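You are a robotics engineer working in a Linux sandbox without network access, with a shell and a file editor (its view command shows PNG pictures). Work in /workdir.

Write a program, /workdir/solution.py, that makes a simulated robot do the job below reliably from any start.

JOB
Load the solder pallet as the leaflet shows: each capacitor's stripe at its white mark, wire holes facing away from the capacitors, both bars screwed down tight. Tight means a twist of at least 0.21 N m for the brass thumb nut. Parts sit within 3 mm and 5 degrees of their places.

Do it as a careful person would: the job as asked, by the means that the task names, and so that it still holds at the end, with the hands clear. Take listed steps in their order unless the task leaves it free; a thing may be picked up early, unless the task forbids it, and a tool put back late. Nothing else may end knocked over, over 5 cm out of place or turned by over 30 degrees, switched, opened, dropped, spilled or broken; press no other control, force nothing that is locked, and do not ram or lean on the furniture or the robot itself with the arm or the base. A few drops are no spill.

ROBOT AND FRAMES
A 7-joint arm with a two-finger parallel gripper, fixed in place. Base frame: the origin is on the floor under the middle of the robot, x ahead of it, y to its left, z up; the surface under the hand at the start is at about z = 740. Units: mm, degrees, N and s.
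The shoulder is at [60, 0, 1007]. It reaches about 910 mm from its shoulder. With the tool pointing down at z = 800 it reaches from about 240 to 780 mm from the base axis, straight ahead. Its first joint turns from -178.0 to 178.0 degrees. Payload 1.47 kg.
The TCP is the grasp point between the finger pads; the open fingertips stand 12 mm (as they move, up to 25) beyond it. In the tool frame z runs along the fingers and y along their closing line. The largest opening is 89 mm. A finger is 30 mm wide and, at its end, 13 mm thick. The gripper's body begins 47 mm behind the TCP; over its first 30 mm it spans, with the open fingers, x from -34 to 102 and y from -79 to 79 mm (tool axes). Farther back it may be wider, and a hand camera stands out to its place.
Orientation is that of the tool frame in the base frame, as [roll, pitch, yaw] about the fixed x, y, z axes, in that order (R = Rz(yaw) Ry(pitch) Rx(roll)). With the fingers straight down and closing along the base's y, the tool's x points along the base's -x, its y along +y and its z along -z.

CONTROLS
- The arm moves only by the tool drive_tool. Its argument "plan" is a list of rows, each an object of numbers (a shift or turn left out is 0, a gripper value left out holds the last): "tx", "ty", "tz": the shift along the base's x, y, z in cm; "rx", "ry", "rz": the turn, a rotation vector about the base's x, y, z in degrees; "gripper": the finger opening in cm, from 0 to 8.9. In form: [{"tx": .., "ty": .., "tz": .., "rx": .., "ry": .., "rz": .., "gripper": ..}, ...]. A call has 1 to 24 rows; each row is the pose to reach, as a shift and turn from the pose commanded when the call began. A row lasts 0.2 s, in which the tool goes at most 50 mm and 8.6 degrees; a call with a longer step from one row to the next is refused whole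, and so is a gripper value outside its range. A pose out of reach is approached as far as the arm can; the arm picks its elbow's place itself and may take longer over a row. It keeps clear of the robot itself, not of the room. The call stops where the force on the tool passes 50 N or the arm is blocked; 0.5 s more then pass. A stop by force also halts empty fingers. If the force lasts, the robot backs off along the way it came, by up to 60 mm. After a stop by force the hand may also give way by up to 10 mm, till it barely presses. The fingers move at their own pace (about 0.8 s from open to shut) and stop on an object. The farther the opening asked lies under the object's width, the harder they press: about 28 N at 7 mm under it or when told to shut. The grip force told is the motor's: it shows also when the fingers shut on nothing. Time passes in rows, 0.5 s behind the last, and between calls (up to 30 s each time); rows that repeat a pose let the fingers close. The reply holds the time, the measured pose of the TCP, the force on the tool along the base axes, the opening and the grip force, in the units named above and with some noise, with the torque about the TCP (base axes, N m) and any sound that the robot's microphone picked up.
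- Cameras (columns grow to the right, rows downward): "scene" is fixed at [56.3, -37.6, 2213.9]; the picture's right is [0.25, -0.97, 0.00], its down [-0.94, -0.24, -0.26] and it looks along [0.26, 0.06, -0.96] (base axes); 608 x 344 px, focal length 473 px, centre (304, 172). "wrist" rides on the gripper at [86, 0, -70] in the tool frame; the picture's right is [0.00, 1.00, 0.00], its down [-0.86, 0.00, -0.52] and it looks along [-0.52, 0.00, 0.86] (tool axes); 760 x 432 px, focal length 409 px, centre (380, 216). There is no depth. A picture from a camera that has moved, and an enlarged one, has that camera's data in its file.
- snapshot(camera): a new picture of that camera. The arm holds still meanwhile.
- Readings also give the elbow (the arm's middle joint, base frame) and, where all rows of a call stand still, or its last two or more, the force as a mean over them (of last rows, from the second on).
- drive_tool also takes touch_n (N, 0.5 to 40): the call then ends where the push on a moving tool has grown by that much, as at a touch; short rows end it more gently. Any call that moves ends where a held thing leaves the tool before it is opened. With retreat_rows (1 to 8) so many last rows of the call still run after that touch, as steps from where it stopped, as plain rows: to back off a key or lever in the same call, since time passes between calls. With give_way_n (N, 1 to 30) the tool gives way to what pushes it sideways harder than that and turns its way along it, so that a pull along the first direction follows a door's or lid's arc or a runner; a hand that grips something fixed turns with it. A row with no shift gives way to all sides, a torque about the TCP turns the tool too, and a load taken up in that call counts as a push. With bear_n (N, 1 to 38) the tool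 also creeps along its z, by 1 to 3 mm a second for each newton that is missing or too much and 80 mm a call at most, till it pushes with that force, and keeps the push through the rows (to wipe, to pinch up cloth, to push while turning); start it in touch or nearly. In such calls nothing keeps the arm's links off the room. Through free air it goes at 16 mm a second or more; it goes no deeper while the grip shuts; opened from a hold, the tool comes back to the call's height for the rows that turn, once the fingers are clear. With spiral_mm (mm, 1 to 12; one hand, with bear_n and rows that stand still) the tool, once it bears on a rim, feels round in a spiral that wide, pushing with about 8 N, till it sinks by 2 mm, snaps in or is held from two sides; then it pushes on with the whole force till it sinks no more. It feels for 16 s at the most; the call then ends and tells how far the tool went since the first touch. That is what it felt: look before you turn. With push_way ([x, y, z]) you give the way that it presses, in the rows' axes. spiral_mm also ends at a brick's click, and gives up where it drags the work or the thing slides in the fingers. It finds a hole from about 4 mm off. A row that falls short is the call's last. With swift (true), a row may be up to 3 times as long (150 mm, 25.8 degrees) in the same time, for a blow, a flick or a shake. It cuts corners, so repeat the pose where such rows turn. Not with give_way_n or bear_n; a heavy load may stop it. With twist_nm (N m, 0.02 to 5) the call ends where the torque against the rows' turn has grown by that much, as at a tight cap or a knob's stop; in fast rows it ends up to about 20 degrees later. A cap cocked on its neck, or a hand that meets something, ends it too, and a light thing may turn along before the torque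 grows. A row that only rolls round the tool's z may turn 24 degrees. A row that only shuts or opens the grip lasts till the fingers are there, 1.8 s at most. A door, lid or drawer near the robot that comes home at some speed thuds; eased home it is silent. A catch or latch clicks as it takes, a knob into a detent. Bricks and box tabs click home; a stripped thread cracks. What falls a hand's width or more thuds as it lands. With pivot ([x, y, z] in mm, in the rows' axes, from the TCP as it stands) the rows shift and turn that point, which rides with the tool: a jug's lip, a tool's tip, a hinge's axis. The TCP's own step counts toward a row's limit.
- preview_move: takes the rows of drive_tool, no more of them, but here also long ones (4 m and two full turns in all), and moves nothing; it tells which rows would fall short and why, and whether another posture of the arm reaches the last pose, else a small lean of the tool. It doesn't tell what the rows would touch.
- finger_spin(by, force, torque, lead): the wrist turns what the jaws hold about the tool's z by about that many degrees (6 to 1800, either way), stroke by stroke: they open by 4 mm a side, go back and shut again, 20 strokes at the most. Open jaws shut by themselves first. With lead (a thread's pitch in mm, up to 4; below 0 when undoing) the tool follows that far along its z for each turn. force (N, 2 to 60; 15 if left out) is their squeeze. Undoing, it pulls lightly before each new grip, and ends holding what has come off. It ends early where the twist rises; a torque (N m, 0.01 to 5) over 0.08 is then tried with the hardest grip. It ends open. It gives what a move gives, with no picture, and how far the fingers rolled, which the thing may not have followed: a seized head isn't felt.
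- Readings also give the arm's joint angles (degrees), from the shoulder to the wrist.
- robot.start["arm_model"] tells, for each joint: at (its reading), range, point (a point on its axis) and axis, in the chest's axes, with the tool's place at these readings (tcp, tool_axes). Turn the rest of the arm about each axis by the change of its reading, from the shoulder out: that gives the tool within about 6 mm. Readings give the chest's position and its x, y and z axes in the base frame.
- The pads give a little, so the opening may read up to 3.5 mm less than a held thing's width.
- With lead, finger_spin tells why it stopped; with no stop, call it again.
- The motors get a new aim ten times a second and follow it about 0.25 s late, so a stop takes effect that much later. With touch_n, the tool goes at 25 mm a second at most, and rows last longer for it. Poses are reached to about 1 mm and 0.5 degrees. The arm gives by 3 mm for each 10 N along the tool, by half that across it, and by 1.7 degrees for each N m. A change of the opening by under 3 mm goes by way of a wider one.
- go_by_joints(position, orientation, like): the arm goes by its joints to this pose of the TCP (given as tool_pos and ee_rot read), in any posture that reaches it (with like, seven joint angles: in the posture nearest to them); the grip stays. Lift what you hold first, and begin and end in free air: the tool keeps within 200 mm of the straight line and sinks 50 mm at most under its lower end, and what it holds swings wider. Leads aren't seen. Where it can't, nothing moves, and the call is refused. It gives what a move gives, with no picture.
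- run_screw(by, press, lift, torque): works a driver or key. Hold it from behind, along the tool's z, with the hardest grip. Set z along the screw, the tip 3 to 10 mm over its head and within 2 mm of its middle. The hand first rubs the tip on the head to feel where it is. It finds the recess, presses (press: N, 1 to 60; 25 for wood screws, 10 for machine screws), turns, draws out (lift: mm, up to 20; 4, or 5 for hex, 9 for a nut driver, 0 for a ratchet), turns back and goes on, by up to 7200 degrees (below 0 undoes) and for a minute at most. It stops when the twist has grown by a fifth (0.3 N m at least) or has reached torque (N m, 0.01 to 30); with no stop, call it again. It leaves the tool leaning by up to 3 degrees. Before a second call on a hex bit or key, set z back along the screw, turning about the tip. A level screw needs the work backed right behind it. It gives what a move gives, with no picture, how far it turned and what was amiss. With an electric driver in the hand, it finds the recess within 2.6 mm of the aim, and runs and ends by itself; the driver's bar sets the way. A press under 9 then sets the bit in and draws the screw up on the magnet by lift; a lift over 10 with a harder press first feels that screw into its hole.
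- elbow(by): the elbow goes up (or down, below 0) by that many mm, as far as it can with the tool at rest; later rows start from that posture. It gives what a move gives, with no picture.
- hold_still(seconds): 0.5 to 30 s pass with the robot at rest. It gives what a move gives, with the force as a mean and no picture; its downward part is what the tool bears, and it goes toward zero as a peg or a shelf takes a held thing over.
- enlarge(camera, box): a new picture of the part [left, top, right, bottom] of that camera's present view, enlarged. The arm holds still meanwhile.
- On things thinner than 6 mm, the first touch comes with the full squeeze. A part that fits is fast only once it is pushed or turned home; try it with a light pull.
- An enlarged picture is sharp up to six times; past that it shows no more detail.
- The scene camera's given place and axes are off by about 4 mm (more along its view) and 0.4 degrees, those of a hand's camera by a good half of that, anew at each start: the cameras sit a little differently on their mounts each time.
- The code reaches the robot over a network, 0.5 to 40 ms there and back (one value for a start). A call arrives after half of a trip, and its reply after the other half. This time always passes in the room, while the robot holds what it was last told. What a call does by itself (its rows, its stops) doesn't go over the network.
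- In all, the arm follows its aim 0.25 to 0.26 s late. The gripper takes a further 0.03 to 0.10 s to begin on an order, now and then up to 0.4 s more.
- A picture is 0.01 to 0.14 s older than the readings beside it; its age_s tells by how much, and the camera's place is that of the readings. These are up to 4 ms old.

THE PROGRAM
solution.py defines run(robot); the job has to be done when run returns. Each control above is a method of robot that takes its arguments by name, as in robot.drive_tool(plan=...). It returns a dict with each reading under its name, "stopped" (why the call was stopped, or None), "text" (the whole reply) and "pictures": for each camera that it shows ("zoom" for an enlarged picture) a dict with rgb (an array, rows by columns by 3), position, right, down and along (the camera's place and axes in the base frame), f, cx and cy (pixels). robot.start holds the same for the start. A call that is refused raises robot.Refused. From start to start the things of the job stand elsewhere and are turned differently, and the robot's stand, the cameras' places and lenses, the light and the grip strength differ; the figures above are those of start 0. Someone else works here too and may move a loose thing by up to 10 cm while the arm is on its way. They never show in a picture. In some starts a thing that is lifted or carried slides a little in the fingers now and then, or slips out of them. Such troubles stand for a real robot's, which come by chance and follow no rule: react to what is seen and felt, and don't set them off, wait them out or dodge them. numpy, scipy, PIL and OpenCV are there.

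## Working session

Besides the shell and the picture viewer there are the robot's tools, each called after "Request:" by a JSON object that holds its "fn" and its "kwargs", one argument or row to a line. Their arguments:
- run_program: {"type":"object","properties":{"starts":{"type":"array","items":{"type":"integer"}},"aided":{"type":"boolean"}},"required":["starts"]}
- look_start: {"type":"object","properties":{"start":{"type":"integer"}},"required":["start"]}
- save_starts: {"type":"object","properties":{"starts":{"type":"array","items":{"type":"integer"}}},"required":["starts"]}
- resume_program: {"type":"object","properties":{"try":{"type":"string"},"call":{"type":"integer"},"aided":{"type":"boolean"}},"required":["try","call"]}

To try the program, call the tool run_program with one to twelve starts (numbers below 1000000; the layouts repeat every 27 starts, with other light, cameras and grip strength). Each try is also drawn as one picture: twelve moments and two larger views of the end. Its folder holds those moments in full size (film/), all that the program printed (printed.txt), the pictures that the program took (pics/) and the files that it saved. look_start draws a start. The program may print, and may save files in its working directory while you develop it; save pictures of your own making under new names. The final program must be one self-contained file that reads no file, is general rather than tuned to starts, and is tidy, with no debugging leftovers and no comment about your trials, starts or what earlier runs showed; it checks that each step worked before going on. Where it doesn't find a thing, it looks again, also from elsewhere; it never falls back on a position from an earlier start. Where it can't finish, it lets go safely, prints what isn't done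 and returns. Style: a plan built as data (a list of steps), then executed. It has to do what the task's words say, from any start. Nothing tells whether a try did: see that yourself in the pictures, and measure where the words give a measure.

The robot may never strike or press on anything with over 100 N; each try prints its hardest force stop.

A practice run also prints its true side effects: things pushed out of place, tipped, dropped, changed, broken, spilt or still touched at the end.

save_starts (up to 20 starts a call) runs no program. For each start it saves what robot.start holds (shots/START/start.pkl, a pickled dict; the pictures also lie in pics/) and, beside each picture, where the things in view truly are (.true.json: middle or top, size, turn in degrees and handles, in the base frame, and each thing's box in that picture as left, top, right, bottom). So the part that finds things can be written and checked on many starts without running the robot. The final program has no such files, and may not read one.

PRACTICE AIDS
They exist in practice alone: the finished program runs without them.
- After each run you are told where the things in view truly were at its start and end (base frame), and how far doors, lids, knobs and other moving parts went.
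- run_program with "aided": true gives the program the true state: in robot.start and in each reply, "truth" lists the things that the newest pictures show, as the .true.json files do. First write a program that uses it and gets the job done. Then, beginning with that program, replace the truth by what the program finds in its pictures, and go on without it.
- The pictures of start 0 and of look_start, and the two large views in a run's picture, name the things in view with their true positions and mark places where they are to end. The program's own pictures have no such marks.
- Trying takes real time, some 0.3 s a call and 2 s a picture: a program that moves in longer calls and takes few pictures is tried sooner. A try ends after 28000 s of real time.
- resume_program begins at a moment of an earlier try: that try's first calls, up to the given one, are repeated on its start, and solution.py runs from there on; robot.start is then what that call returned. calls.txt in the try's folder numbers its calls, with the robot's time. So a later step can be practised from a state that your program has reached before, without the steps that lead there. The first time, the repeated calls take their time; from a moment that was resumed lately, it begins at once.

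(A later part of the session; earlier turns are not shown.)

```bash
cd /workdir; cat src/20_vision.py
```

```text
def finger_shape(gap):
    shape = Shape(50, -99)
    for side in (-1, 1):
        shape.box(0, side * (gap / 2 + 7.5), 33, 14.5, -45, fingertip(gap) + 0.5, False)
        shape.box(0, side * (gap / 2 + 16), 36, 30, -45, fingertip(gap) - 33, False)
    return shape


class Picture:
    """A picture with its camera's pose, and the hand as it stood when it was taken."""

    def __init__(self, data, tool, gap):
        self.rgb = cv2.GaussianBlur(np.asarray(data["rgb"], np.float32), (0, 0), 0.6)
        self.f, self.centre = data["f"], np.array([data["cx"], data["cy"]]) - 0.5
        self.told = shift(*data["position"])
        self.told[:3, :3] = Rotation.from_matrix(np.stack([data["right"], data["down"], data["along"]], 1)).as_matrix()
        self.reading, self.fingers = tool, finger_shape(gap)
        self.camera, self.tool = self.told, tool
        self.grey = np.full(3, 110.0)

    @property
    def eye(self):
        return self.camera[:3, 3]

    def project(self, points):
        local = carry(inverse(self.camera), points)
        return self.centre + self.f * local[..., :2] / np.maximum(local[..., 2:], 1.0)

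    def on_level(self, pixels, z):
        """The points at height z that these pixels show."""
        flat = (np.asarray(pixels, float) - self.centre) / self.f
        rays = np.concatenate([flat, np.ones_like(flat[..., :1])], -1) @ self.camera[:3, :3].T
        return self.eye + rays * (z - self.eye[2]) / rays[..., 2:]

    def scale(self, points):
        """Pixels for each mm at these points."""
        return self.f / np.maximum((np.asarray(points) - self.eye) @ self.camera[:3, 2], 1.0)

    def shows(self, points, others=()):
        """Which points lie in the picture, hidden by neither the fingers nor the other things."""
        if others is None:
            return np.ones(len(points), bool)
        pixels = self.project(points)
        seen = ((pixels > 3) & (pixels < np.array(self.rgb.shape[1::-1]) - 4)).all(1)
        for shape, pose in [(self.fingers, self.tool), *others]:
            back = inverse(pose)
            seen[seen] = ~shape.hides(carry(back, points[seen]), carry(back, self.eye), 0.3)
        return seen

    def clear_of(self, others):
        """A mask of the picture without the fingers and the other things."""
        mask = np.ones(self.rgb.shape[:2], np.float32)
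        for shape, pose in [(self.fingers, self.tool), *others]:
            for solid in (solid for solid in shape.solids if solid[:, 2].max() > shape.deck):
                pixels = self.project(carry(pose, solid)).clip(-2e4, 2e4)
                cv2.fillConvexPoly(mask, cv2.convexHull(np.rint(pixels).astype(np.int32)), 0)
        return cv2.erode(mask, np.ones((3, 3)))

    def colours_at(self, pixels):
        pixels = np.asarray(pixels, np.float32)
        flat = pixels.reshape(len(pixels), -1, 2)
        values = cv2.remap(self.rgb, flat, None, cv2.INTER_LINEAR, borderMode=cv2.BORDER_REPLICATE)
        return values.reshape(*pixels.shape[:-1], 3)

    def edges_of(self, shape, pose, others=()):
        """The visible edge points of a thing (base frame) and their normals in the picture."""
        eye = carry(inverse(pose), self.eye)
        points, tangents = shape.edges_from(eye)
        keep = ~shape.hides(points, eye)
        points, tangents = carry(pose, points[keep]), tangents[keep] @ pose[:3, :3].T
        along = self.project(points + tangents) - self.project(points)
        keep = self.shows(points, others) & (np.linalg.norm(along, axis=1) > 0.3 * self.scale(points))
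        return points[keep], unit(along[keep])[:, ::-1] * [-1, 1]

    def spots_of(self, shape, pose, others=()):
        keep = ~shape.hides(shape.spots, carry(inverse(pose), self.eye))
        points, colours = carry(pose, shape.spots[keep]), shape.colours[keep]
        keep = self.shows(points, others)
        return points[keep], colours[keep]


def steps_across(picture, points, normals, reach):
    """For each edge point the four plainest colour steps along its normal: offsets (mm), strengths."""
    scale = picture.scale(points)
    stride = max(0.7, reach * float(np.median(scale)) / 18)
    half = int(reach * np.median(scale) / stride) + 4
    offsets = np.arange(-half, half + 1) * stride
    sideways = np.linspace(-1, 1, 5)[:, None] * np.clip(0.4 * scale, 1.0, 3.0)[:, None, None] * (normals[:, None, ::-1] * [-1, 1])
    pixels = (picture.project(points)[:, None, None] + offsets[:, None, None] * normals[:, None, None] + sideways[:, None])
    profile = picture.colours_at(pixels).mean(2)
    step = np.linalg.norm(profile[:, 2:] - profile[:, :-2], axis=2) / (2 * min(stride, 1.5))
    step /= profile[:, 1:-1].mean(2) + 0.5 * picture.grey.mean()
    before, peak, after = step[:, :-2], step[:, 1:-1], step[:, 2:]
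    place = offsets[2:-2] + stride * (0.5 * (after - before) / (2 * peak - before - after + 1e-9)).clip(-1, 1)
    strength = np.where((peak >= before) & (peak > after), peak ** 2 / (peak ** 2 + 0.035 ** 2), 0)
    best = np.argsort(-strength, 1)[:, :4]
    return np.take_along_axis(place, best, 1) / scale[:, None], np.take_along_axis(strength, best, 1)


def sight_normals(picture, points, normals):
    """The directions in the room in which a shift of a point moves it along its normal in the picture."""
    flat = (picture.project(points) - picture.centre) / picture.f
    return np.column_stack([normals, -(normals * flat).sum(1)]) @ picture.camera[:3, :3].T


def solve_steps(jacobian, offsets, strengths, start, spread, widths):
    """The change of the unknowns that lays the edges on the colour steps, narrowing in on them."""
    change = np.zeros(len(spread))
    prior = np.diag(1 / np.maximum(spread, 1e-4) ** 2)
    for width in widths:
        misses = offsets - (jacobian @ change)[:, None]
        weights = strengths * np.exp(-0.5 * (misses / width) ** 2)
        weights /= weights.sum(1, keepdims=True) + 0.25
        weighted = jacobian.T / (8 * width ** 2)
        change += np.linalg.solve((weighted * weights.sum(1)) @ jacobian + prior,
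                                  weighted @ (weights * misses).sum(1) - prior @ (start + change))
    return change


FLAT = (5, 5, 0, 0, 0, 10)
FREE = (5, 5, 5, 10, 10, 10)


def refine(shape, pose, pictures, spread=FLAT, axes=np.eye(3), reach=2.0, others=()):
    """Fits a pose to the edges; spread tells how far it may shift along and turn about the axes."""
    spread, total = np.array(spread, float), np.zeros(6)
    for reach in (reach, reach / 2, reach / 3):
        pivot = carry(pose, shape.middle)
        rows, finest = [], 0.12
        for picture in pictures:
            points, normals = picture.edges_of(shape, pose, others)
            if len(points) >= 8:
                sight = sight_normals(picture, points, normals)
                jacobian = np.hstack([sight @ axes, np.radians(np.cross(points - pivot, sight) @ axes)])
                rows.append((jacobian, *steps_across(picture, points, normals, reach)))
                finest = max(finest, 0.8 / picture.scale(pivot))
        if not rows:
            break
        widths = np.geomspace(max(reach / 2, finest), max(reach / 5, finest), 8)
        change = solve_steps(*map(np.vstack, zip(*rows)), total, spread, widths)
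        pose = shift(*axes @ change[:3]) @ turned_about(pose, pivot, axes @ change[3:])
        total += change
    return pose


def edge_agreement(shape, pose, pictures, others=()):
    """How well the pictures bear out a pose by its edges, 0 to 1."""
    edges = []
    for picture in pictures:
        points, normals = picture.edges_of(shape, pose, others)
        if len(points):
            width = np.maximum(0.4, 1.1 / picture.scale(points))[:, None]
            offsets, strengths = steps_across(picture, points, normals, 1.5 * float(width.mean()))
            edges.extend((strengths * np.exp(-0.5 * (offsets / width) ** 2)).max(1))
    return float(np.mean(edges)) if len(edges) > 15 else 0.0


def colour_agreement(shape, pose, pictures, others=()):
    spots = []
    for picture in pictures:
        points, colours = picture.spots_of(shape, pose, others)
        for colour in set(colours):
            spots.extend(likeness(picture.colours_at(picture.project(points[colours == colour])), colour, picture.grey))
    return float(np.mean(spots)) if len(spots) > 3 else 0.0


def score_of(shape, pose, pictures, others=()):
    return edge_agreement(shape, pose, pictures, others) * colour_agreement(shape, pose, pictures, others)


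def search(shape, poses, picture, radius, grain, others=(), keep=1):
    """Slides each pose up to radius over the picture, in steps of about grain; gives the best few."""
    middle = carry(poses[0], shape.middle)
    zoom = min(1.0, 1 / (grain * picture.scale(middle)))
    span = int(radius * picture.scale(middle) * zoom) + 1
    outline = picture.project(np.vstack([carry(pose, np.vstack([shape.points, shape.spots])) for pose in poses]))
    size = np.array(picture.rgb.shape[1::-1])
    corner = np.floor(np.maximum(outline.min(0), -size) * zoom).astype(int) - span - 4
    extent = np.ceil(np.minimum(outline.max(0), 2 * size) * zoom).astype(int) + span + 5 - corner
    if extent.min() < 2 * span + 2:
        return []
    warp = np.array([[zoom, 0, -corner[0]], [0, zoom, -corner[1]]], float)
    smooth = cv2.GaussianBlur(picture.rgb, (0, 0), 0.4 / zoom) if zoom < 0.8 else picture.rgb
    rgb = cv2.warpAffine(smooth, warp, tuple(map(int, extent)), borderMode=cv2.BORDER_REPLICATE)
    inside = cv2.warpAffine(picture.clear_of(others), warp, tuple(map(int, extent)))
    dx, dy = (cv2.Sobel(rgb, -1, *order) / 8 for order in ((1, 0), (0, 1)))
    light = (rgb.mean(2) + 0.5 * picture.grey.mean()) ** 2
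    xx, xy, yy = ((a * b).sum(2) / light for a, b in ((dx, dx), (dx, dy), (dy, dy)))
    maps = {}
    for way in range(12):
        c, s = np.cos(way * np.pi / 12), np.sin(way * np.pi / 12)
        share = (c * c * xx + 2 * c * s * xy + s * s * yy) / (xx + yy + 1e-9)
        strength = (share ** 4 * (xx + yy) / (xx + yy + 0.05 ** 2)).astype(np.float32)
        maps[way] = (strength - 0.6 * cv2.GaussianBlur(strength, (0, 0), 3)) * inside
    for colour in set(shape.colours):
        maps[colour] = likeness(rgb, colour, picture.grey) * inside

    def summed(points, keys):
        total, count = np.zeros((2 * span + 1,) * 2, np.float32), 1e-9
        for (u, v), key in zip(np.rint(picture.project(points) * zoom).astype(int) - corner - span, keys):
            if 0 <= u < extent[0] - 2 * span and 0 <= v < extent[1] - 2 * span:
                total += maps[key][v:v + 2 * span + 1, u:u + 2 * span + 1]
                count += 1
        return total / count

    found = []
    for pose in poses:
        points, normals = picture.edges_of(shape, pose, None)
        if len(points) < 12:
            continue
        few = slice(None, None, len(points) // 300 + 1)
        ways = np.rint(np.arctan2(normals[:, 1], normals[:, 0]) * 12 / np.pi).astype(int) % 12
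        scores = summed(points[few], ways[few]) + 0.5 * summed(*picture.spots_of(shape, pose, None))
        v, u = np.unravel_index(scores.argmax(), scores.shape)
        middle = carry(pose, shape.middle)
        moved = picture.on_level(picture.project(middle) + np.array([u - span, v - span]) / zoom, middle[2])
        found.append((float(scores[v, u]), shift(*moved - middle) @ pose))
    return sorted(found, key=lambda item: -item[0])[:keep]


def calibrate(shape, pose, pictures):
    """How the camera really sits on its mount, the pose of a thing that all pictures show, and each one's miss."""
    def poses(values):
        return shift(*values[:3]) @ spin(values[3:6]), shift(*values[6:8]) @ pose @ turn("z", values[8])

    def misses(values):
        mount, thing = poses(values)
        for picture, camera in zip(pictures, cameras):
            picture.camera = camera @ mount
        return [((picture.project(carry(thing, points)) - pixels) / scale).ravel() / np.sqrt(len(points))
                for picture, (points, pixels, scale) in zip(pictures, seen)]

    def residuals(values):
        return np.concatenate([values[:6] / [3, 3, 3, 0.25, 0.25, 0.25], *(miss / doubt for miss, doubt in zip(misses(values), doubts))])

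    values, cameras = np.zeros(9), [picture.camera for picture in pictures]
    for radius in (14, 0):
        seen, doubts = [], np.ones(len(pictures))
        for picture in pictures:
            fitted = poses(values)[1]
            if radius:
                fitted = search(shape, [shift(z=z) @ fitted for z in (-3, 0, 3)], picture, radius, 1.2)[0][1]
            for reach in (2.5, 1.5):
                fitted = refine(shape, fitted, [picture], (3, 3, 3, 0.5, 0.5, 0.7), reach=reach)
            points = picture.edges_of(shape, fitted)[0][::5]
            seen.append((carry(inverse(fitted), points), picture.project(points), picture.scale(points)[:, None]))
        for _ in range(4):
            values = least_squares(residuals, values).x
            doubts = np.hypot(0.2, 0.6 * np.array([norm(miss) for miss in misses(values)]))
    return *poses(values), [norm(miss) for miss in misses(values)]


def stripe_in(picture, pose):
    """Finds both edges of the stripe on an upright capacitor's rim: (their contrast, the pose turned to suit)."""
    rings = np.array([circle(0, 0, radius, 30, 720) for radius in (8.9, 9.3, 9.7)])
    light = picture.colours_at(picture.project(carry(pose, rings)))[..., 1:].mean((0, 2))
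    slope = gaussian_filter1d(np.log(light + 0.2 * picture.grey.mean()), 4, order=1, mode="wrap")
    rising, falling = np.roll(slope, STRIPE_WIDTH), -np.roll(slope, -STRIPE_WIDTH)
    contrast = np.minimum(rising, falling)
    near = contrast.argmax() + np.arange(-10, 11)
    middle = np.mean([near[edge[near % 720].argmax()] for edge in (rising, falling)])
    return 10 * float(contrast.max()), pose @ turn("z", middle / 2 + 90)
```

```bash
cd /workdir; cat src/25_scene.py
```

```text
# ---------------------------------------------------------------- what lies where

SURE, LIKELY, FAINT = 0.45, 0.27, 0.14  # of a score
FIRM = 0.52  # of the edges' agreement
MAP_CORNER, MAP_SIZE = np.array([50, -850]), (1100, 1700)


class Thing:
    def __init__(self, kind, pose, score):
        self.kind, self.pose, self.score = kind, pose, score
        self.seated = self.studied = self.laid = False  # laid: set down on its side on purpose
        self.failures, self.missed = 0, []  # the tool poses at which the fingers met something

    @property
    def middle(self):
        return carry(self.pose, self.kind.shape.middle)


def paint_heights(heights, shape, pose):
    """Raises a map of heights (1 mm cells) to the upper side of a thing."""
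    for solid, planes in zip(shape.solids, shape.planes):
        cells = carry(pose, solid)[:, :2] - MAP_CORNER
        low, high = (np.clip(corner, 0, MAP_SIZE).astype(int) for corner in (cells.min(0), cells.max(0) + 2))
        x, y = np.mgrid[low[0]:high[0], low[1]:high[1]] + MAP_CORNER[:, None, None]
        top, bottom = np.full(x.shape, 2000.0), np.zeros(x.shape)
        for a, b, c, d in planes @ inverse(pose):
            level = (0.4 - d - a * x - b * y) / (c if abs(c) > 1e-6 else 1e-6)
            top, bottom = (np.minimum(top, level), bottom) if c >= -1e-6 else (top, np.maximum(bottom, level))
        region = heights[low[0]:high[0], low[1]:high[1]]
        np.maximum(region, np.where(top >= bottom, top - 0.4, 0), out=region, casting="unsafe")


def heights_at(heights, points):
    cells = np.rint(np.asarray(points)[..., :2] - MAP_CORNER).astype(int).clip(0, np.array(MAP_SIZE) - 1)
    return heights[cells[..., 0], cells[..., 1]]


def resting(shape, rest, yaw, point):
    """The pose in which a thing lies in this way with its middle over a point of the floor."""
    pose = turn("z", yaw) @ rest
    return shift(*(point - [*carry(pose, shape.middle)[:2], carry(pose, shape.vertices)[:, 2].min()])) @ pose


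def is_over(shape, pose, point):
    """Whether a point is over a fixture that stands at this pose."""
    return (abs(carry(inverse(pose), point)[:2]) < shape.vertices.max(0)[:2]).all()


def best_of(found):
    return max(found, key=lambda item: item[0], default=(0.0, None))


class Scene:
    """The fixtures and the parts as they were last seen."""

    def __init__(self):
        self.fixtures = {}
        self.things = []
        self.footing = []  # points that are known to lie over the table
        self.mirages = []  # kinds and places of what turned out to be nothing
        self.ground = np.full(MAP_SIZE, TABLE_Z, np.float32)

    def of_kind(self, kind):
        return [thing for thing in self.things if thing.kind is kind]

    def bodies(self, near=None, without=None):
        things = [thing for thing in self.things if thing is not without and (near is None or norm(thing.middle - near) < 190)]
        return [*self.fixtures.items(), *((thing.kind.shape, thing.pose) for thing in things)]

    def heights(self, without=None):
        heights = self.ground.copy()
        for shape, pose in self.bodies(without=without)[len(self.fixtures):]:
            paint_heights(heights, shape, pose)
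        return heights

    def add_fixture(self, shape, pose):
        self.fixtures[shape] = pose
        self.footing.extend(carry(pose, shape.points[::10])[:, :2])
        self.ground[:] = TABLE_Z
        for body in self.fixtures.items():
            paint_heights(self.ground, *body)

    def find_fixture(self, shape, pictures, yaws):
        """The best fit of a large thing anywhere in the pictures: (score, pose)."""
        others, found, fits = [body for body in self.fixtures.items() if body[0] is not shape], [], []
        for picture in pictures:
            for column in (0.25, 0.5, 0.75):
                middle = picture.on_level(np.array(picture.rgb.shape[1::-1]) * [column, 0.45], TABLE_Z)
                poses = [shift(*middle) @ turn("z", yaw) for yaw in yaws]
                found += [(*item, picture) for item in search(shape, poses, picture, 150, 3.5, others)]
        for _, pose, picture in sorted(found, key=lambda item: -item[0])[:8]:
            for radius, grain in ((50, 3), (12, 1.5)):
                poses = [pose @ turn("z", step * grain / 2) for step in range(-3, 4)]
                pose = best_of([(-9, pose), *search(shape, poses, picture, radius, grain, others)])[1]
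            pose = refine(shape, pose, pictures, reach=4, others=others)
            taken = np.vstack([SHOULDER, *(carry(other, body.spots) for body, other in others)]) * [1, 1, 0]
            if not shape.hides(carry(inverse(pose), taken), np.array([0, 0, 1e5])).any():
                fits.append((score_of(shape, pose, pictures, others), pose))
        return best_of(fits)

    def floors_near(self, point, radius):
        """The heights of the larger level surfaces round a point."""
        levels = np.rint(heights_at(self.ground, point + patch(0, 0, 2 * radius, 2 * radius, 0, 9, 9)))
        floors = [float(level) for level in np.unique(levels) if (levels == level).mean() > 0.15 and level < TABLE_Z + 14]
        return [floor for floor in floors if not any(0 < other - floor < 3 for other in floors)] or [TABLE_Z]

    def fit(self, kind, rests, picture, pixel, radius, pictures, without=None):
        """The best fit of a part that shows near a pixel and lies in one of these ways: (score, pose)."""
        shape, fits = kind.shape, []
        point = picture.on_level(pixel, TABLE_Z + 20)
        others = self.bodies(point, without)
        step = 280 / np.linalg.norm(shape.vertices - shape.middle, axis=1).max()
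        for floor in self.floors_near(point, 18):
            spot = picture.on_level(pixel, floor + 1.4 * shape.middle[2]) * [1, 1, 0] + floor * UP
            for rest in rests:
                period = kind.period if abs(rest[2, 2]) > 0.5 else 360
                poses = [resting(shape, rest, yaw, spot) for yaw in np.arange(0, period or 1, step)]
                for _, pose in search(shape, poses, picture, radius, 1.3, others, keep=3):
                    pose = refine(shape, pose, pictures, reach=2.5, others=others)
                    afloat = abs(np.median(heights_at(self.ground, carry(pose, shape.points))) - floor) > 3
                    in_view = max(np.mean(picture.shows(carry(pose, shape.spots), others)) for picture in pictures)
                    fits.append((score_of(shape, pose, pictures, others) * (0.8 if afloat else 1) * min(1, in_view / 0.6), pose))
        return best_of(fits)

    def identify(self, kind, picture, pixel, radius, pictures, without=None):
        """Fits a part upright, and failing that lying or leaning."""
        best = self.fit(kind, kind.rests[:1], picture, pixel, radius, pictures, without)
        if best[0] < SURE:
            score, pose = self.fit(kind, kind.rests[1:], picture, pixel, radius, pictures, without)
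            best = best_of([best, (0.85 * score, pose)])
        return best

    def blobs(self, kind, pictures):
        """Patches of a kind's colour that belong to nothing known, the plainest first: (picture, pixel)."""
        found = []
        for picture in pictures:
            size = np.array(picture.rgb.shape[1::-1])
            sigma = 0.6 * kind.blob * picture.scale(picture.on_level(size / 2, TABLE_Z + 20))
            like = likeness(picture.rgb, kind.colour, picture.grey) * picture.clear_of(self.bodies())
            cell = int(sigma / 4) + 1
            like = cv2.blur(like, (cell, cell))[::cell, ::cell]
            heat = cv2.GaussianBlur(like, (0, 0), sigma / cell) - 0.8 * cv2.GaussianBlur(like, (0, 0), 2.5 * sigma / cell)
            for row, column in np.argwhere((heat >= cv2.dilate(heat, np.ones((11, 11)))) & (heat > 0.06)):
                pixel = np.array([column, row]) * cell
                point = picture.on_level(pixel, TABLE_Z + 20)
                if point[0] > 130 and norm(point - SHOULDER) < 1000:
                    whole = picture.shows(point + circle(0, 0, kind.blob + 18, 0, 8)).mean()
                    found.append((heat[row, column] * whole ** 2, picture, pixel))
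        return [item[1:] for item in sorted(found, key=lambda item: -item[0])]

    def add(self, thing):
        """Notes a part, unless a better known one fills that room already."""
        rivals = [other for other in self.things if norm(other.middle - thing.middle) < (40 if other.kind is thing.kind is BOARDS else 11)]
        if not any(other.seated or other.score >= thing.score for other in rivals):
            self.things = [other for other in self.things if other not in rivals] + [thing]
            if thing.score >= SURE:
                self.footing.extend(carry(thing.pose, thing.kind.shape.points[::10])[:, :2])

    def detect(self, kind, pictures, least=LIKELY, tries=8):
        """Adds the parts of a kind that the pictures show, till all are accounted for."""
        reach = 130 if kind is BARS else kind.blob + 4
        for picture, pixel in self.blobs(kind, pictures):
            if tries == 0 or sum(thing.seated or thing.score >= SURE for thing in self.of_kind(kind)) >= kind.count:
                break
            point = picture.on_level(pixel, TABLE_Z + 20)
            mistaken = sum(other is kind and norm(place - point) < 20 for other, place in self.mirages) > 1
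            known = kind is BOARDS and any(thing.score >= SURE and norm(thing.middle - point) < 65 for thing in self.of_kind(kind))
            if picture.clear_of(self.bodies())[pixel[1], pixel[0]] and not mistaken and not known:
                showing = [other for other in pictures if other is picture or other.shows(point[None])[0]]
                score, pose = self.identify(kind, picture, pixel, reach, showing)
                log("  blob", kind.name, point[:2].round(), score, brief(pose) if pose is not None else "")  # debug
                if score >= least:
                    self.add(Thing(kind, pose, score))
                tries -= score < SURE
        for thing in sorted(self.of_kind(kind), key=lambda thing: -thing.score - thing.seated)[kind.count:]:
            self.things.remove(thing)

    def update(self, pictures):
        """Forgets the loose parts that are no longer where they were, and looks for all that are missing."""
        for thing in [thing for thing in self.things if not thing.seated]:
            shape, others = thing.kind.shape, self.bodies(thing.middle, thing)
            showing = [picture for picture in pictures if picture.shows(carry(thing.pose, shape.spots), others).mean() > 0.8]
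            if showing:
                pose = refine(shape, thing.pose, showing, others=others)
                if score_of(shape, pose, showing, others) < max(0.7 * LIKELY, 0.5 * thing.score):
                    log("  gone", thing.kind.name, brief(thing.pose))  # debug
                    self.things.remove(thing)
        for kind in KINDS:
            if len(self.of_kind(kind)) < kind.count:
                self.detect(kind, pictures)

    def follow(self, shape, pictures):
        """Finds the pallet or the tray anew if it has been shifted, and takes along what is on it."""
        old = self.fixtures[shape]
        loads = [thing for thing in self.things if is_over(shape, old, thing.middle)]

        def loads_at(pose):
            return [(thing.kind.shape, pose @ inverse(old) @ thing.pose) for thing in loads]

        def fitted(pose, reach):
            pose = refine(shape, pose, showing, reach=reach, others=loads_at(pose))
            return edge_agreement(shape, pose, showing, loads_at(pose)), pose

        showing = [picture for picture in pictures if len(picture.edges_of(shape, old, loads_at(old))[0]) > 200]
        if not showing:
            return
        edges, pose = fitted(old, 2)
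        log("  follow", shape is PALLET, edges, (pose - old)[:2, 3], turn_between(old, pose)[2])  # debug
        if edges < FIRM:
            turns = [old @ turn("z", angle) for angle in np.arange(-15, 15.1, 1.5)]
            edges, pose = best_of(fitted(fitted(start, 4)[1], 2) for picture, radius in product(showing, (15, 110))
                                  for _, start in search(shape, turns, picture, radius, 2, keep=2))
            log("  FOLLOW", edges, pose is not None and ((pose - old)[:2, 3], turn_between(old, pose)[2]))  # debug
        if edges >= FIRM and abs(carry(pose, shape.vertices) - carry(old, shape.vertices)).max() > 1.5:
            for thing in loads:
                thing.pose = pose @ inverse(old) @ thing.pose
            self.add_fixture(shape, pose)

    def confirm(self, thing, pictures):
        """Fits a part closely round its known pose, either way round if its sides differ little: (score, pose)."""
        shape, others, fits = thing.kind.shape, self.bodies(thing.middle, thing), []
        for flip in (0, 180) if thing.kind is TERMINALS else (0,):
            pose = turned_about(thing.pose, thing.middle, flip * UP)
            turns = [turned_about(pose, thing.middle, angle * UP) for angle in ((0, -4, 4, -9, 9) if thing.kind.period else (0,))]
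            for start in (pose, *(found for _, found in search(shape, turns, pictures[0], 7, 0.7, others))):
                fitted = refine(shape, refine(shape, start, pictures, others=others), pictures, reach=1.0, others=others)
                fits.append((score_of(shape, fitted, pictures, others), fitted))
        return best_of(fits)

    def fit_leaning(self, kind, picture, pixel, radius, pictures, without=None):
        """The best fit of a part that lies in any way at all on what is under it: (score, pose)."""
        shape, heights, fits = kind.shape, self.heights(without), []
        point = picture.on_level(pixel, TABLE_Z + 25)
        others = self.bodies(point, without)

        def laid(pose):
            for _ in range(3):
                points = carry(pose, shape.points)
                level = carry(pose, shape.middle)[2] + (heights_at(heights, points) - points[:, 2]).clip(None, 15).max()
                pose = shift(*picture.on_level(picture.project(carry(pose, shape.middle)), level) - carry(pose, shape.middle)) @ pose
            return pose

        starts = [shift(*point) @ turn("z", yaw) @ turn("x", lean) @ turn("z", roll) @ shift(*-shape.middle)
                  for lean in (range(10, 180, 20) if kind.shape.points.max() < 50 else (4, 10, 20))
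                  for yaw in np.linspace(0, 360, int(4 + 16 * np.sin(np.radians(lean))), endpoint=False)
                  for roll in np.arange(0, kind.period or 1, 22.5)]
        for _, pose in search(shape, [laid(pose) for pose in starts], picture, radius, 1.5, others, keep=14):
            pose = laid(pose)
            for reach in (5, 2.5, 1.2):
                pose = refine(shape, pose, pictures, FREE, reach=reach, others=others)
            fits.append((score_of(shape, pose, pictures, others), pose))
        return best_of(fits)

    def study(self, thing, pictures):
        """Tries every way in which a part may lie, on pictures from several sides: (score, pose)."""
        kind, pixel, others = thing.kind, pictures[-1].project(thing.middle), self.bodies(thing.middle, thing)
        best = best_of([self.confirm(thing, pictures), self.fit(kind, kind.rests, pictures[-1], pixel, 18, pictures, thing)])
        free = refine(kind.shape, best[1], pictures, FREE, reach=3, others=others)
        fits = [(score_of(kind.shape, free, pictures, others), free)]
        if best[0] < 0.6:
            fits.append(self.fit_leaning(kind, pictures[-1], pixel, 18, pictures, thing))
        score, pose = best_of(fits)
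        log("  study", kind.name, best[0], brief(best[1]), "free", score, brief(pose))  # debug
        thing.studied = True
        return best_of([best, (score - 0.05, pose)])
```

```bash
cd /workdir; cat src/30_arm.py src/32_eye.py src/35_grasp.py
```

```text
# ---------------------------------------------------------------- the arm

def tool_pose(position, heading, swing=(0, 0, 0)):
    """The tool pointing down with its camera's side towards heading, then swung by a rotation vector."""
    return shift(*position) @ spin(swing) @ turn("z", heading) @ turn("x", 180)


def heading_and_swing(pose):
    swing = unit(np.cross(-UP, pose[:3, 2])) * (180 - lean_of(pose))
    return bearing((spin(-swing) @ pose)[:3, 0]), swing


def outward(point):
    return unit((point - SHOULDER) * [1, 1, 0])


def radius_of(point):
    return norm((point - SHOULDER)[:2])


def at_radius(point, radius):
    """The point moved towards or away from the shoulder's axis."""
    return point + (radius - radius_of(point)) * outward(point)


def posture(tools):
    """The joint angles that reach these tool poses with the elbow up, and the wrist's place from the shoulder."""
    along, upper, lower = tools[..., :3, 2], 297.7, 351.2
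    forearm = flange = tools[..., :3, 3] - 247 * along - SHOULDER
    for _ in range(4):
        aside = unit(forearm - along * dot(forearm, along))
        wrist = flange - 76 * aside
        out, span = unit(wrist * [1, 1, 0]), np.sqrt(dot(wrist, wrist))
        rise = np.arcsin(wrist[..., 2:] / span)
        at_shoulder, at_wrist = (np.arccos(((span ** 2 + a * a - b * b) / (2 * span * a)).clip(-1, 1))
                                 for a, b in ((upper, lower), (lower, upper)))
        pitch = rise - at_wrist - np.radians(12.75)
        forearm = out * np.cos(pitch) + UP * np.sin(pitch)
    hinge, second = unit(np.cross(forearm, along)), 79.85 - np.degrees(rise + at_shoulder)
    joints = [angle_about(UP, np.array([1, 0, 0]), out), second, 0 * second, 90 - np.degrees(pitch) - second,
              angle_about(forearm, np.cross(UP, out), hinge), angle_about(hinge, forearm, along),
              angle_about(along, aside, tools[..., :3, 0])]
    return np.concatenate(joints, -1), wrist


def strain(tools, leeway=0):
    """What each tool pose costs the arm; infinite if the wrist is too far out, on the robot or nearly straight."""
    joints, wrist = posture(tools)
    span, bend, roll = np.linalg.norm(wrist, axis=-1), joints[..., 5], abs(joints[..., 6])
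    flange = tools[..., :3, 3] - 247 * tools[..., :3, 2] - SHOULDER
    possible = ((span < 638 + leeway / 2) & (np.linalg.norm(flange[..., :2], axis=-1) > 195 - leeway)
                & (joints[..., 3] < 178 + leeway / 5) & (abs(joints[..., 4]) < 110 + leeway) & (bend > 15 - leeway / 3))
    cost = np.interp(span, (620, 640), (0, 2)) + np.interp(bend, (15, 26), (3, 0)) + np.interp(roll, (150, 180), (0, 2))
    return np.where(possible, cost, np.inf)


def in_reach(tools, leeway=0):
    return np.isfinite(strain(tools, leeway))


def easiest_heading(pose):
    """The heading at which the last joint would stand in the middle of its range."""
    out = bearing(pose[:3, 3] - SHOULDER)
    return out + wrap(heading_and_swing(pose)[0] + posture(pose)[0][6] - out)


def rows_for(poses, start, gap=None):
    rows, turned = [], np.zeros(3)
    for pose in poses:
        short = turn_between(start, pose)
        turned = min(short, short - 360 * unit(short), key=lambda vector: norm(vector - turned))
        values = [*(pose[:3, 3] - start[:3, 3]) / 10, *turned]
        rows.append(dict(zip(("tx", "ty", "tz", "rx", "ry", "rz"), map(float, values))))
        if gap is not None:
            rows[-1]["gripper"] = float(np.clip(gap, 0, 89)) / 10
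    return rows


class Arm:
    """The robot's controls, with the newest readings."""

    def __init__(self, robot):
        self.robot, self.fell_short = robot, False
        self.note(robot.start)

    def note(self, reply):
        self.joints, self.gap = reply["joint angles"], reply["finger_gap"]
        self.tool = shift(*reply["tool_pos"])
        self.tool[:3, :3] = Rotation.from_euler("xyz", reply["ee_rot"], degrees=True).as_matrix()

    def call(self, control, **arguments):
        try:
            reply = getattr(self.robot, control)(**arguments)
        except self.robot.Refused as refusal:
            raise Trouble(f"{control} was refused: {refusal}") from refusal
        if "tool_pos" in reply and "joint angles" in reply:
            self.note(reply)
        debug_call(self, control, arguments, reply)  # debug
        return reply

    def drive(self, poses, gap=None, **how):
        """Drives through the poses; gives the reason if it was stopped on the way."""
        start = self.tool
        while poses:
            chunk, poses = poses[:24], poses[24:]
            stopped = self.call("drive_tool", plan=rows_for(chunk, start, gap), **how)["stopped"]
            if stopped:
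                return stopped
            start = chunk[-1]
        return None

    def route(self, goals, step=45.0, turn_step=7.5, dwell=0):
        """Poses on straight lines through the goals, turning the way that the last joint allows."""
        poses, start = [], self.tool
        heading, swing = heading_and_swing(start)
        free = easiest_heading(start) - self.joints[6]
        heading = free + wrap(heading - free)
        for goal in goals:
            new_heading, new_swing = heading_and_swing(goal)
            new_heading = heading + wrap(new_heading - heading)
            easiest = easiest_heading(goal)
            if abs(new_heading - easiest) > 182:
                new_heading = easiest + wrap(new_heading - easiest)
            way = goal[:3, 3] - start[:3, 3]
            count = int(max(norm(way) / step, np.hypot(new_heading - heading, norm(new_swing - swing)) / turn_step)) + 1
            poses += [tool_pose(start[:3, 3] + t * way, heading + t * (new_heading - heading), swing + t * (new_swing - swing))
                      for t in (np.arange(1, count + 1 + dwell) / count).clip(0, 1)]
            start, heading, swing = goal, new_heading, new_swing
        return poses

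    def move(self, *goals, gap=None, rest=3, step=45.0):
        poses = self.route(goals, step, dwell=1)
        stopped = self.drive(poses + poses[-1:] * (rest - 1), gap)
        if stopped:
            raise Trouble(f"the arm was {stopped}")
        self.fell_short = norm(self.tool[:3, 3] - goals[-1][:3, 3]) > 12 or norm(turn_between(self.tool, goals[-1])) > 6
        if self.fell_short:
            raise Trouble("the arm fell short")

    def is_contorted(self):
        return self.fell_short or abs(self.joints[2]) > 70 or abs(self.joints[4]) > 130 or self.joints[5] < 3

    def unwind(self):
        """Draws the hand up and back as far as it goes, then brings the joints into their plain posture."""
        point = at_radius(self.tool[:3, 3], 420) * [1, 1, 0] + (TABLE_Z + 280) * UP
        for goal in (shift(z=np.clip(point[2] - self.tool[2, 3], 0, 110)) @ self.tool, shift(*point - self.tool[:3, 3]) @ self.tool):
            way = goal[:3, 3] - self.tool[:3, 3]
            self.drive([shift(*part * way) @ self.tool for part in np.linspace(0, 1, int(norm(way) / 40) + 2)[1:]])
        home, self.fell_short = tool_pose(point, bearing(outward(point))), False
        self.call("go_by_joints", position=point.tolist(), like=posture(home)[0].tolist(),
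                  orientation=Rotation.from_matrix(home[:3, :3]).as_euler("xyz", degrees=True).tolist())

    def settle(self, goal, within=0.35):
        """Corrects the position that the last move left; small turns would only stir the joints."""
        for _ in range(5):
            miss = goal[:3, 3] - self.tool[:3, 3]
            if norm(miss * [1, 1, 0.4]) < within:
                break
            self.drive([shift(*miss) @ self.tool] * 3)

    def feel(self, way, force, step=1.5):
        """Shifts the tool slowly; tells whether a touch ended the move."""
        count = int(norm(way) / step) + 1
        return self.drive([shift(*np.asarray(way) * (row + 1) / count) @ self.tool for row in range(count)], touch_n=force) is not None

    def set_gap(self, gap):
        self.drive([self.tool] * 2, gap)

    def reaches(self, *goals):
        poses = self.route(goals, 200, 40)
        return len(poses) > 24 or "would fall short" not in self.call("preview_move", plan=rows_for(poses, self.tool))


class Eye:
    """The wrist camera, with what is known of its mount and of the light."""

    def __init__(self, arm):
        self.arm, self.offset, self.mount = arm, np.zeros(3), np.eye(4)
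        self.finder = Picture(arm.robot.start["pictures"]["wrist"], arm.tool, arm.gap)
        self.on_tool, self.grey = inverse(arm.tool) @ self.finder.told, self.finder.grey

    def corrected(self, picture):
        camera = shift(*-self.offset) @ picture.told
        picture.camera, picture.tool, picture.grey = camera @ self.mount, camera @ inverse(self.on_tool), self.grey
        return picture

    def align(self, pictures):
        """Finds the steady offset between the places told for the camera and those read for the tool."""
        terms = np.vstack([np.hstack([picture.reading[:3, :3], np.eye(3)]) for picture in pictures])
        gaps = np.concatenate([picture.told[:3, 3] - picture.reading[:3, 3] for picture in pictures])
        self.on_tool[:3, 3], self.offset = np.linalg.lstsq(terms, gaps, rcond=None)[0].reshape(2, 3)
        turns = [picture.reading[:3, :3].T @ picture.told[:3, :3] for picture in pictures]
        self.on_tool[:3, :3] = Rotation.from_matrix(turns).mean().as_matrix()

    def look(self):
        data = self.arm.call("snapshot", camera="wrist")["pictures"]["wrist"]
        return self.corrected(Picture(data, self.arm.tool, self.arm.gap))

    def look_closely(self, points, margin):
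        """An enlarged picture of the points, with margin mm round them."""
        self.finder.camera = self.arm.tool @ self.on_tool @ self.mount
        size, pixels = np.array(self.finder.rgb.shape[1::-1]), self.finder.project(points)
        half = np.ptp(pixels, axis=0) / 2 + margin * self.finder.scale(points).mean()
        half = size * np.clip((half / size).max(), 1 / 8, 1 / 2)
        if half[0] > 0.45 * size[0]:
            return self.look()
        middle = np.clip((pixels.min(0) + pixels.max(0)) / 2, half, size - half)
        box = [*map(float, middle - half), *map(float, middle + half)]
        data = self.arm.call("enlarge", camera="wrist", box=box)["pictures"]["zoom"]
        return self.corrected(Picture(data, self.arm.tool, self.arm.gap))

    def pose_to_see(self, point, distance, heading, straight_down=False, lean=0):
        """Where the tool has to be for a point to lie in the middle of the picture; lean swings it outward."""
        along = self.on_tool[:3, 2]
        tool = tool_pose((0, 0, 0), heading, lean * np.cross(outward(point), UP))
        tool = tool @ turn("y", straight_down * np.degrees(np.arctan2(-along[0], along[2])))
        return shift(*point - carry(tool, self.on_tool[:3, 3] + distance * along)) @ tool

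    def viewpoints(self, point, distance):
        """Tool poses in reach from which a point is seen from all round, the easiest first."""
        tools = np.array([self.pose_to_see(point, distance, bearing(outward(point)) + side, *slant)
                          for side in range(-150, 180, 30)
                          for slant in ((False, 0), (True, 0), (False, -20), (False, 15), (False, 30), (False, 42))])
        costs = strain(tools) + [(180 - lean_of(tool)) / 15 + norm(turn_between(self.arm.tool, tool)) / 90 for tool in tools]
        return [tools[i] for i in np.argsort(costs) if np.isfinite(costs[i])]


# ---------------------------------------------------------------- choosing how to take hold

SPARE_OPENING, MOST_LEAN = 8.0, 61.0
DETOUR, AWKWARD = 5.0, 17.0  # the cost of setting a part down on the way; a cost at which a second detour pays
MARGINS = ((0, 9.0), (1.5, 4.0), (3, 1.5), (5, 0.5), (8, 0.0))  # free room round the hand, and its cost
Grasp = namedtuple("Grasp", "tool width cost")  # the tool's pose in the part's frame
Move = namedtuple("Move", "cost grasp goal")


def hand_points(width, gap):
    """Points on the hand (tool frame), opened to gap and as long as when it has shut on width."""
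    tip, points = fingertip(width), [patch(34, 0, 136, 158, -47, 16, 18)]
    for side in (-1, 1):
        points.append(patch(0, side * (gap / 2 + 6.8), 30.5, 13.6, tip, 8, 4))
        points += [patch(0, side * (gap / 2 + 6.8), 30.5, 13.6, tip - back, 2, 3) for back in range(6, 42, 6)]
        points += [patch(0, side * (gap / 2 + 13.6), 15, 0, tip - back, 3, 1) for back in range(8, 42, 8)]
        points.append(patch(0, side * (gap / 2 + 25), 36, 26, tip - 42, 6, 5))
    points += [patch(32, 0, 165, 158, z, 2, 6) for z in (-77, -120)]
    points += [circle(0, 0, 62, z, 10) for z in (-160, -210, -260)]
    return np.vstack(points)


def is_plain(tool):
    """Whether the tool points straight down, well within the arm's reach."""
    return lean_of(tool) > 175 and 260 < radius_of(tool[:3, 3]) < 680


def grasps_of(kind, slanted):
    """The ways to hold a part: from above it, or else from every side."""
    grasps = []
    for rank, (angle, width) in enumerate(kind.grips):
        if angle is None and not slanted:
            continue
        closing = turn("x", 90) if angle is None else turn("z", angle - 90)
        for flip, slant in product((0, 180), np.arange(-180, 180, 10) if slanted else [0]):
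            frame = shift(*kind.middle) @ closing @ turn("y", slant) @ turn("x", 180) @ turn("z", flip)
            for depth, aside in product((2, 0, -2.5, -5), (0, -5, 5, -10, 10) if slanted else (0, -5, 5)):
                cost = 0.5 * (2 - depth) + 0.25 * abs(aside) + (0.3 * rank if kind.period else 0) + 2 * (angle is None)
                grasps.append(Grasp(frame @ shift(aside, 0, depth - fingertip(width)), width, cost))
    return grasps


class Room:
    """How much room the hand has among the things, judged by a map of heights."""

    def __init__(self, heights):
        self.heights = heights
        self.grown = [cv2.dilate(heights, cv2.getStructuringElement(cv2.MORPH_ELLIPSE, (int(2 * margin) | 1,) * 2)) + 1.2
                      for margin, _ in MARGINS]

    def crowding(self, poses, points):
        """For each pose, the cost of the room that is left round the points; infinite where they touch."""
        placed = np.einsum("nij,kj->nki", poses[:, :3, :3], points) + poses[:, None, :3, 3]
        costs, left = np.full(len(poses), np.inf), np.arange(len(poses))
        for grown, (_, cost) in zip(self.grown, MARGINS):
            left = left[(placed[left, :, 2] > heights_at(grown, placed[left])).all(1)]
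            costs[left] = cost
        return costs

    def costs(self, grasps, part):
        """What each grasp of a part at this pose costs, by the hand's lean, the arm's strain and room."""
        tools = part @ np.array([grasp.tool for grasp in grasps])
        widths = np.array([grasp.width for grasp in grasps])
        lean = np.degrees(np.arccos(np.clip(-tools[:, 2, 2], -1, 1)))
        costs = np.where(lean < MOST_LEAN, (lean / 25) ** 2 + np.maximum(strain(tools), strain(shift(z=40) @ tools)), np.inf)
        for width in set(widths):
            some = np.flatnonzero((widths == width) & np.isfinite(costs))
            for chunk in np.array_split(some, len(some) // 500 + 1):
                costs[chunk] += self.crowding(tools[chunk], hand_points(width, width + SPARE_OPENING))
        return costs


def free_spots(scene, room, kind):
    """Bare places on the table, between things that stand on it, where a part can be set down."""
    fences = ConvexHull(np.array(scene.footing)).equations
    radius = float(np.linalg.norm((kind.shape.vertices - kind.shape.middle)[:, :2], axis=1).max())
    spots = patch(500, 0, 600, 1200, TABLE_Z, 61, 121)
    bare = heights_at(cv2.distanceTransform((room.heights < TABLE_Z + 0.5).astype(np.uint8), cv2.DIST_L2, 3), spots)
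    inside = -(spots[:, :2] @ fences[:, :2].T + fences[:, 2]).max(1)
    out = np.linalg.norm((spots - SHOULDER)[:, :2], axis=1)
    merit = np.minimum(bare, radius + 70) + np.minimum(inside, 30) - 0.25 * np.maximum(0, abs(out - 480) - 110)
    merit[(bare < min(radius, 50) + 6) | (inside < 0) | (out > 680) | (out < 260)] = -np.inf
    chosen = []
    while len(chosen) < 5 and np.isfinite(merit.max()):
        chosen.append(spots[merit.argmax()])
        merit[np.linalg.norm(spots - chosen[-1], axis=1) < 70] = -np.inf
    return chosen


def by_cost(moves, extra=0.0):
    return sorted((move._replace(cost=move.cost + extra) for move in moves), key=lambda move: move.cost)


def moves_to(goals, grasps, costs, room):
    """Each grasp with each goal that leaves the hand room, the best first."""
    moves = []
    for goal, extra in goals:
        total = costs + extra + room.costs(grasps, goal)
        moves += [Move(total[i], grasps[i], goal) for i in np.flatnonzero(np.isfinite(total))]
    return by_cost(moves)


def moves_to_table(scene, room, kind, rests, grasps, costs):
    """Moves that leave a part on a free spot, lying in one of these ways, its top rather away from the robot."""
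    spots, moves = free_spots(scene, room, kind), []
    for rest in rests:
        lean = np.array([180 - lean_of(rest @ grasp.tool) for grasp in grasps])
        promise = np.where(lean < MOST_LEAN, costs + (lean / 25) ** 2, np.inf)
        some = [i for i in np.argsort(promise)[:240] if np.isfinite(promise[i])]
        goals = [(resting(kind.shape, rest, yaw, spot), 0.3 * rank) for rank, spot in enumerate(spots) for yaw in range(0, 360, 30)]
        goals = [(goal, extra + 4 * max(0, -goal[:3, 2] @ outward(goal[:3, 3]))) for goal, extra in goals
                 if room.crowding(shift(z=2) @ goal[None], kind.shape.points[::2])[0] <= 0.5]
        if some:
            moves += moves_to(goals, [grasps[i] for i in some], costs[some], room)
    return by_cost(moves)


def taking_costs(room, thing, grasps, tool):
    """What each grasp costs where the part lies, with a little for turning the hand."""
    tools = thing.pose @ np.array([grasp.tool for grasp in grasps])
    turning = np.arccos(((np.einsum("nij,ij->n", tools[:, :3, :3], tool[:3, :3]) - 1) / 2).clip(-1, 1))
    return room.costs(grasps, thing.pose) + [grasp.cost for grasp in grasps] + 0.3 * turning


def moves_for(scene, thing, seats, tool):
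    """Ways to move a part, in falling order of worth: to its seat, upright onto the table, or at least free."""
    kind, room = thing.kind, Room(scene.heights(without=thing))
    seats, grasps = [(seat, 0) for seat in seats], grasps_of(kind, False)

    def via_table(rests):
        slanted = grasps_of(kind, True)
        return moves_to_table(scene, room, kind, rests, slanted, taking_costs(room, thing, slanted, tool))

    if lean_of(thing.pose) < 3:
        seating = moves_to(seats, grasps, np.array([grasp.cost for grasp in grasps]), room)
        if seating:
            direct = moves_to(seats, grasps, taking_costs(room, thing, grasps, tool), room)
            yield from (move for move in direct if move.cost < seating[0].cost + DETOUR + 1)
            yield from by_cost(direct + by_cost(via_table([UPRIGHT]), seating[0].cost + DETOUR))
        return
    raising = via_table([UPRIGHT])
    yield from (move for move in raising if move.cost < AWKWARD)
    laying = via_table([rest for rest in kind.rests if abs(rest[2, 2]) < 0.5])
    yield from by_cost(raising + ([] if thing.laid else by_cost(laying, AWKWARD - DETOUR)))
    yield from via_table([turn(axis, angle) for axis in "xy" for angle in (-12, 12)])
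    yield from laying
    yield from via_table([OVERTURNED])
```

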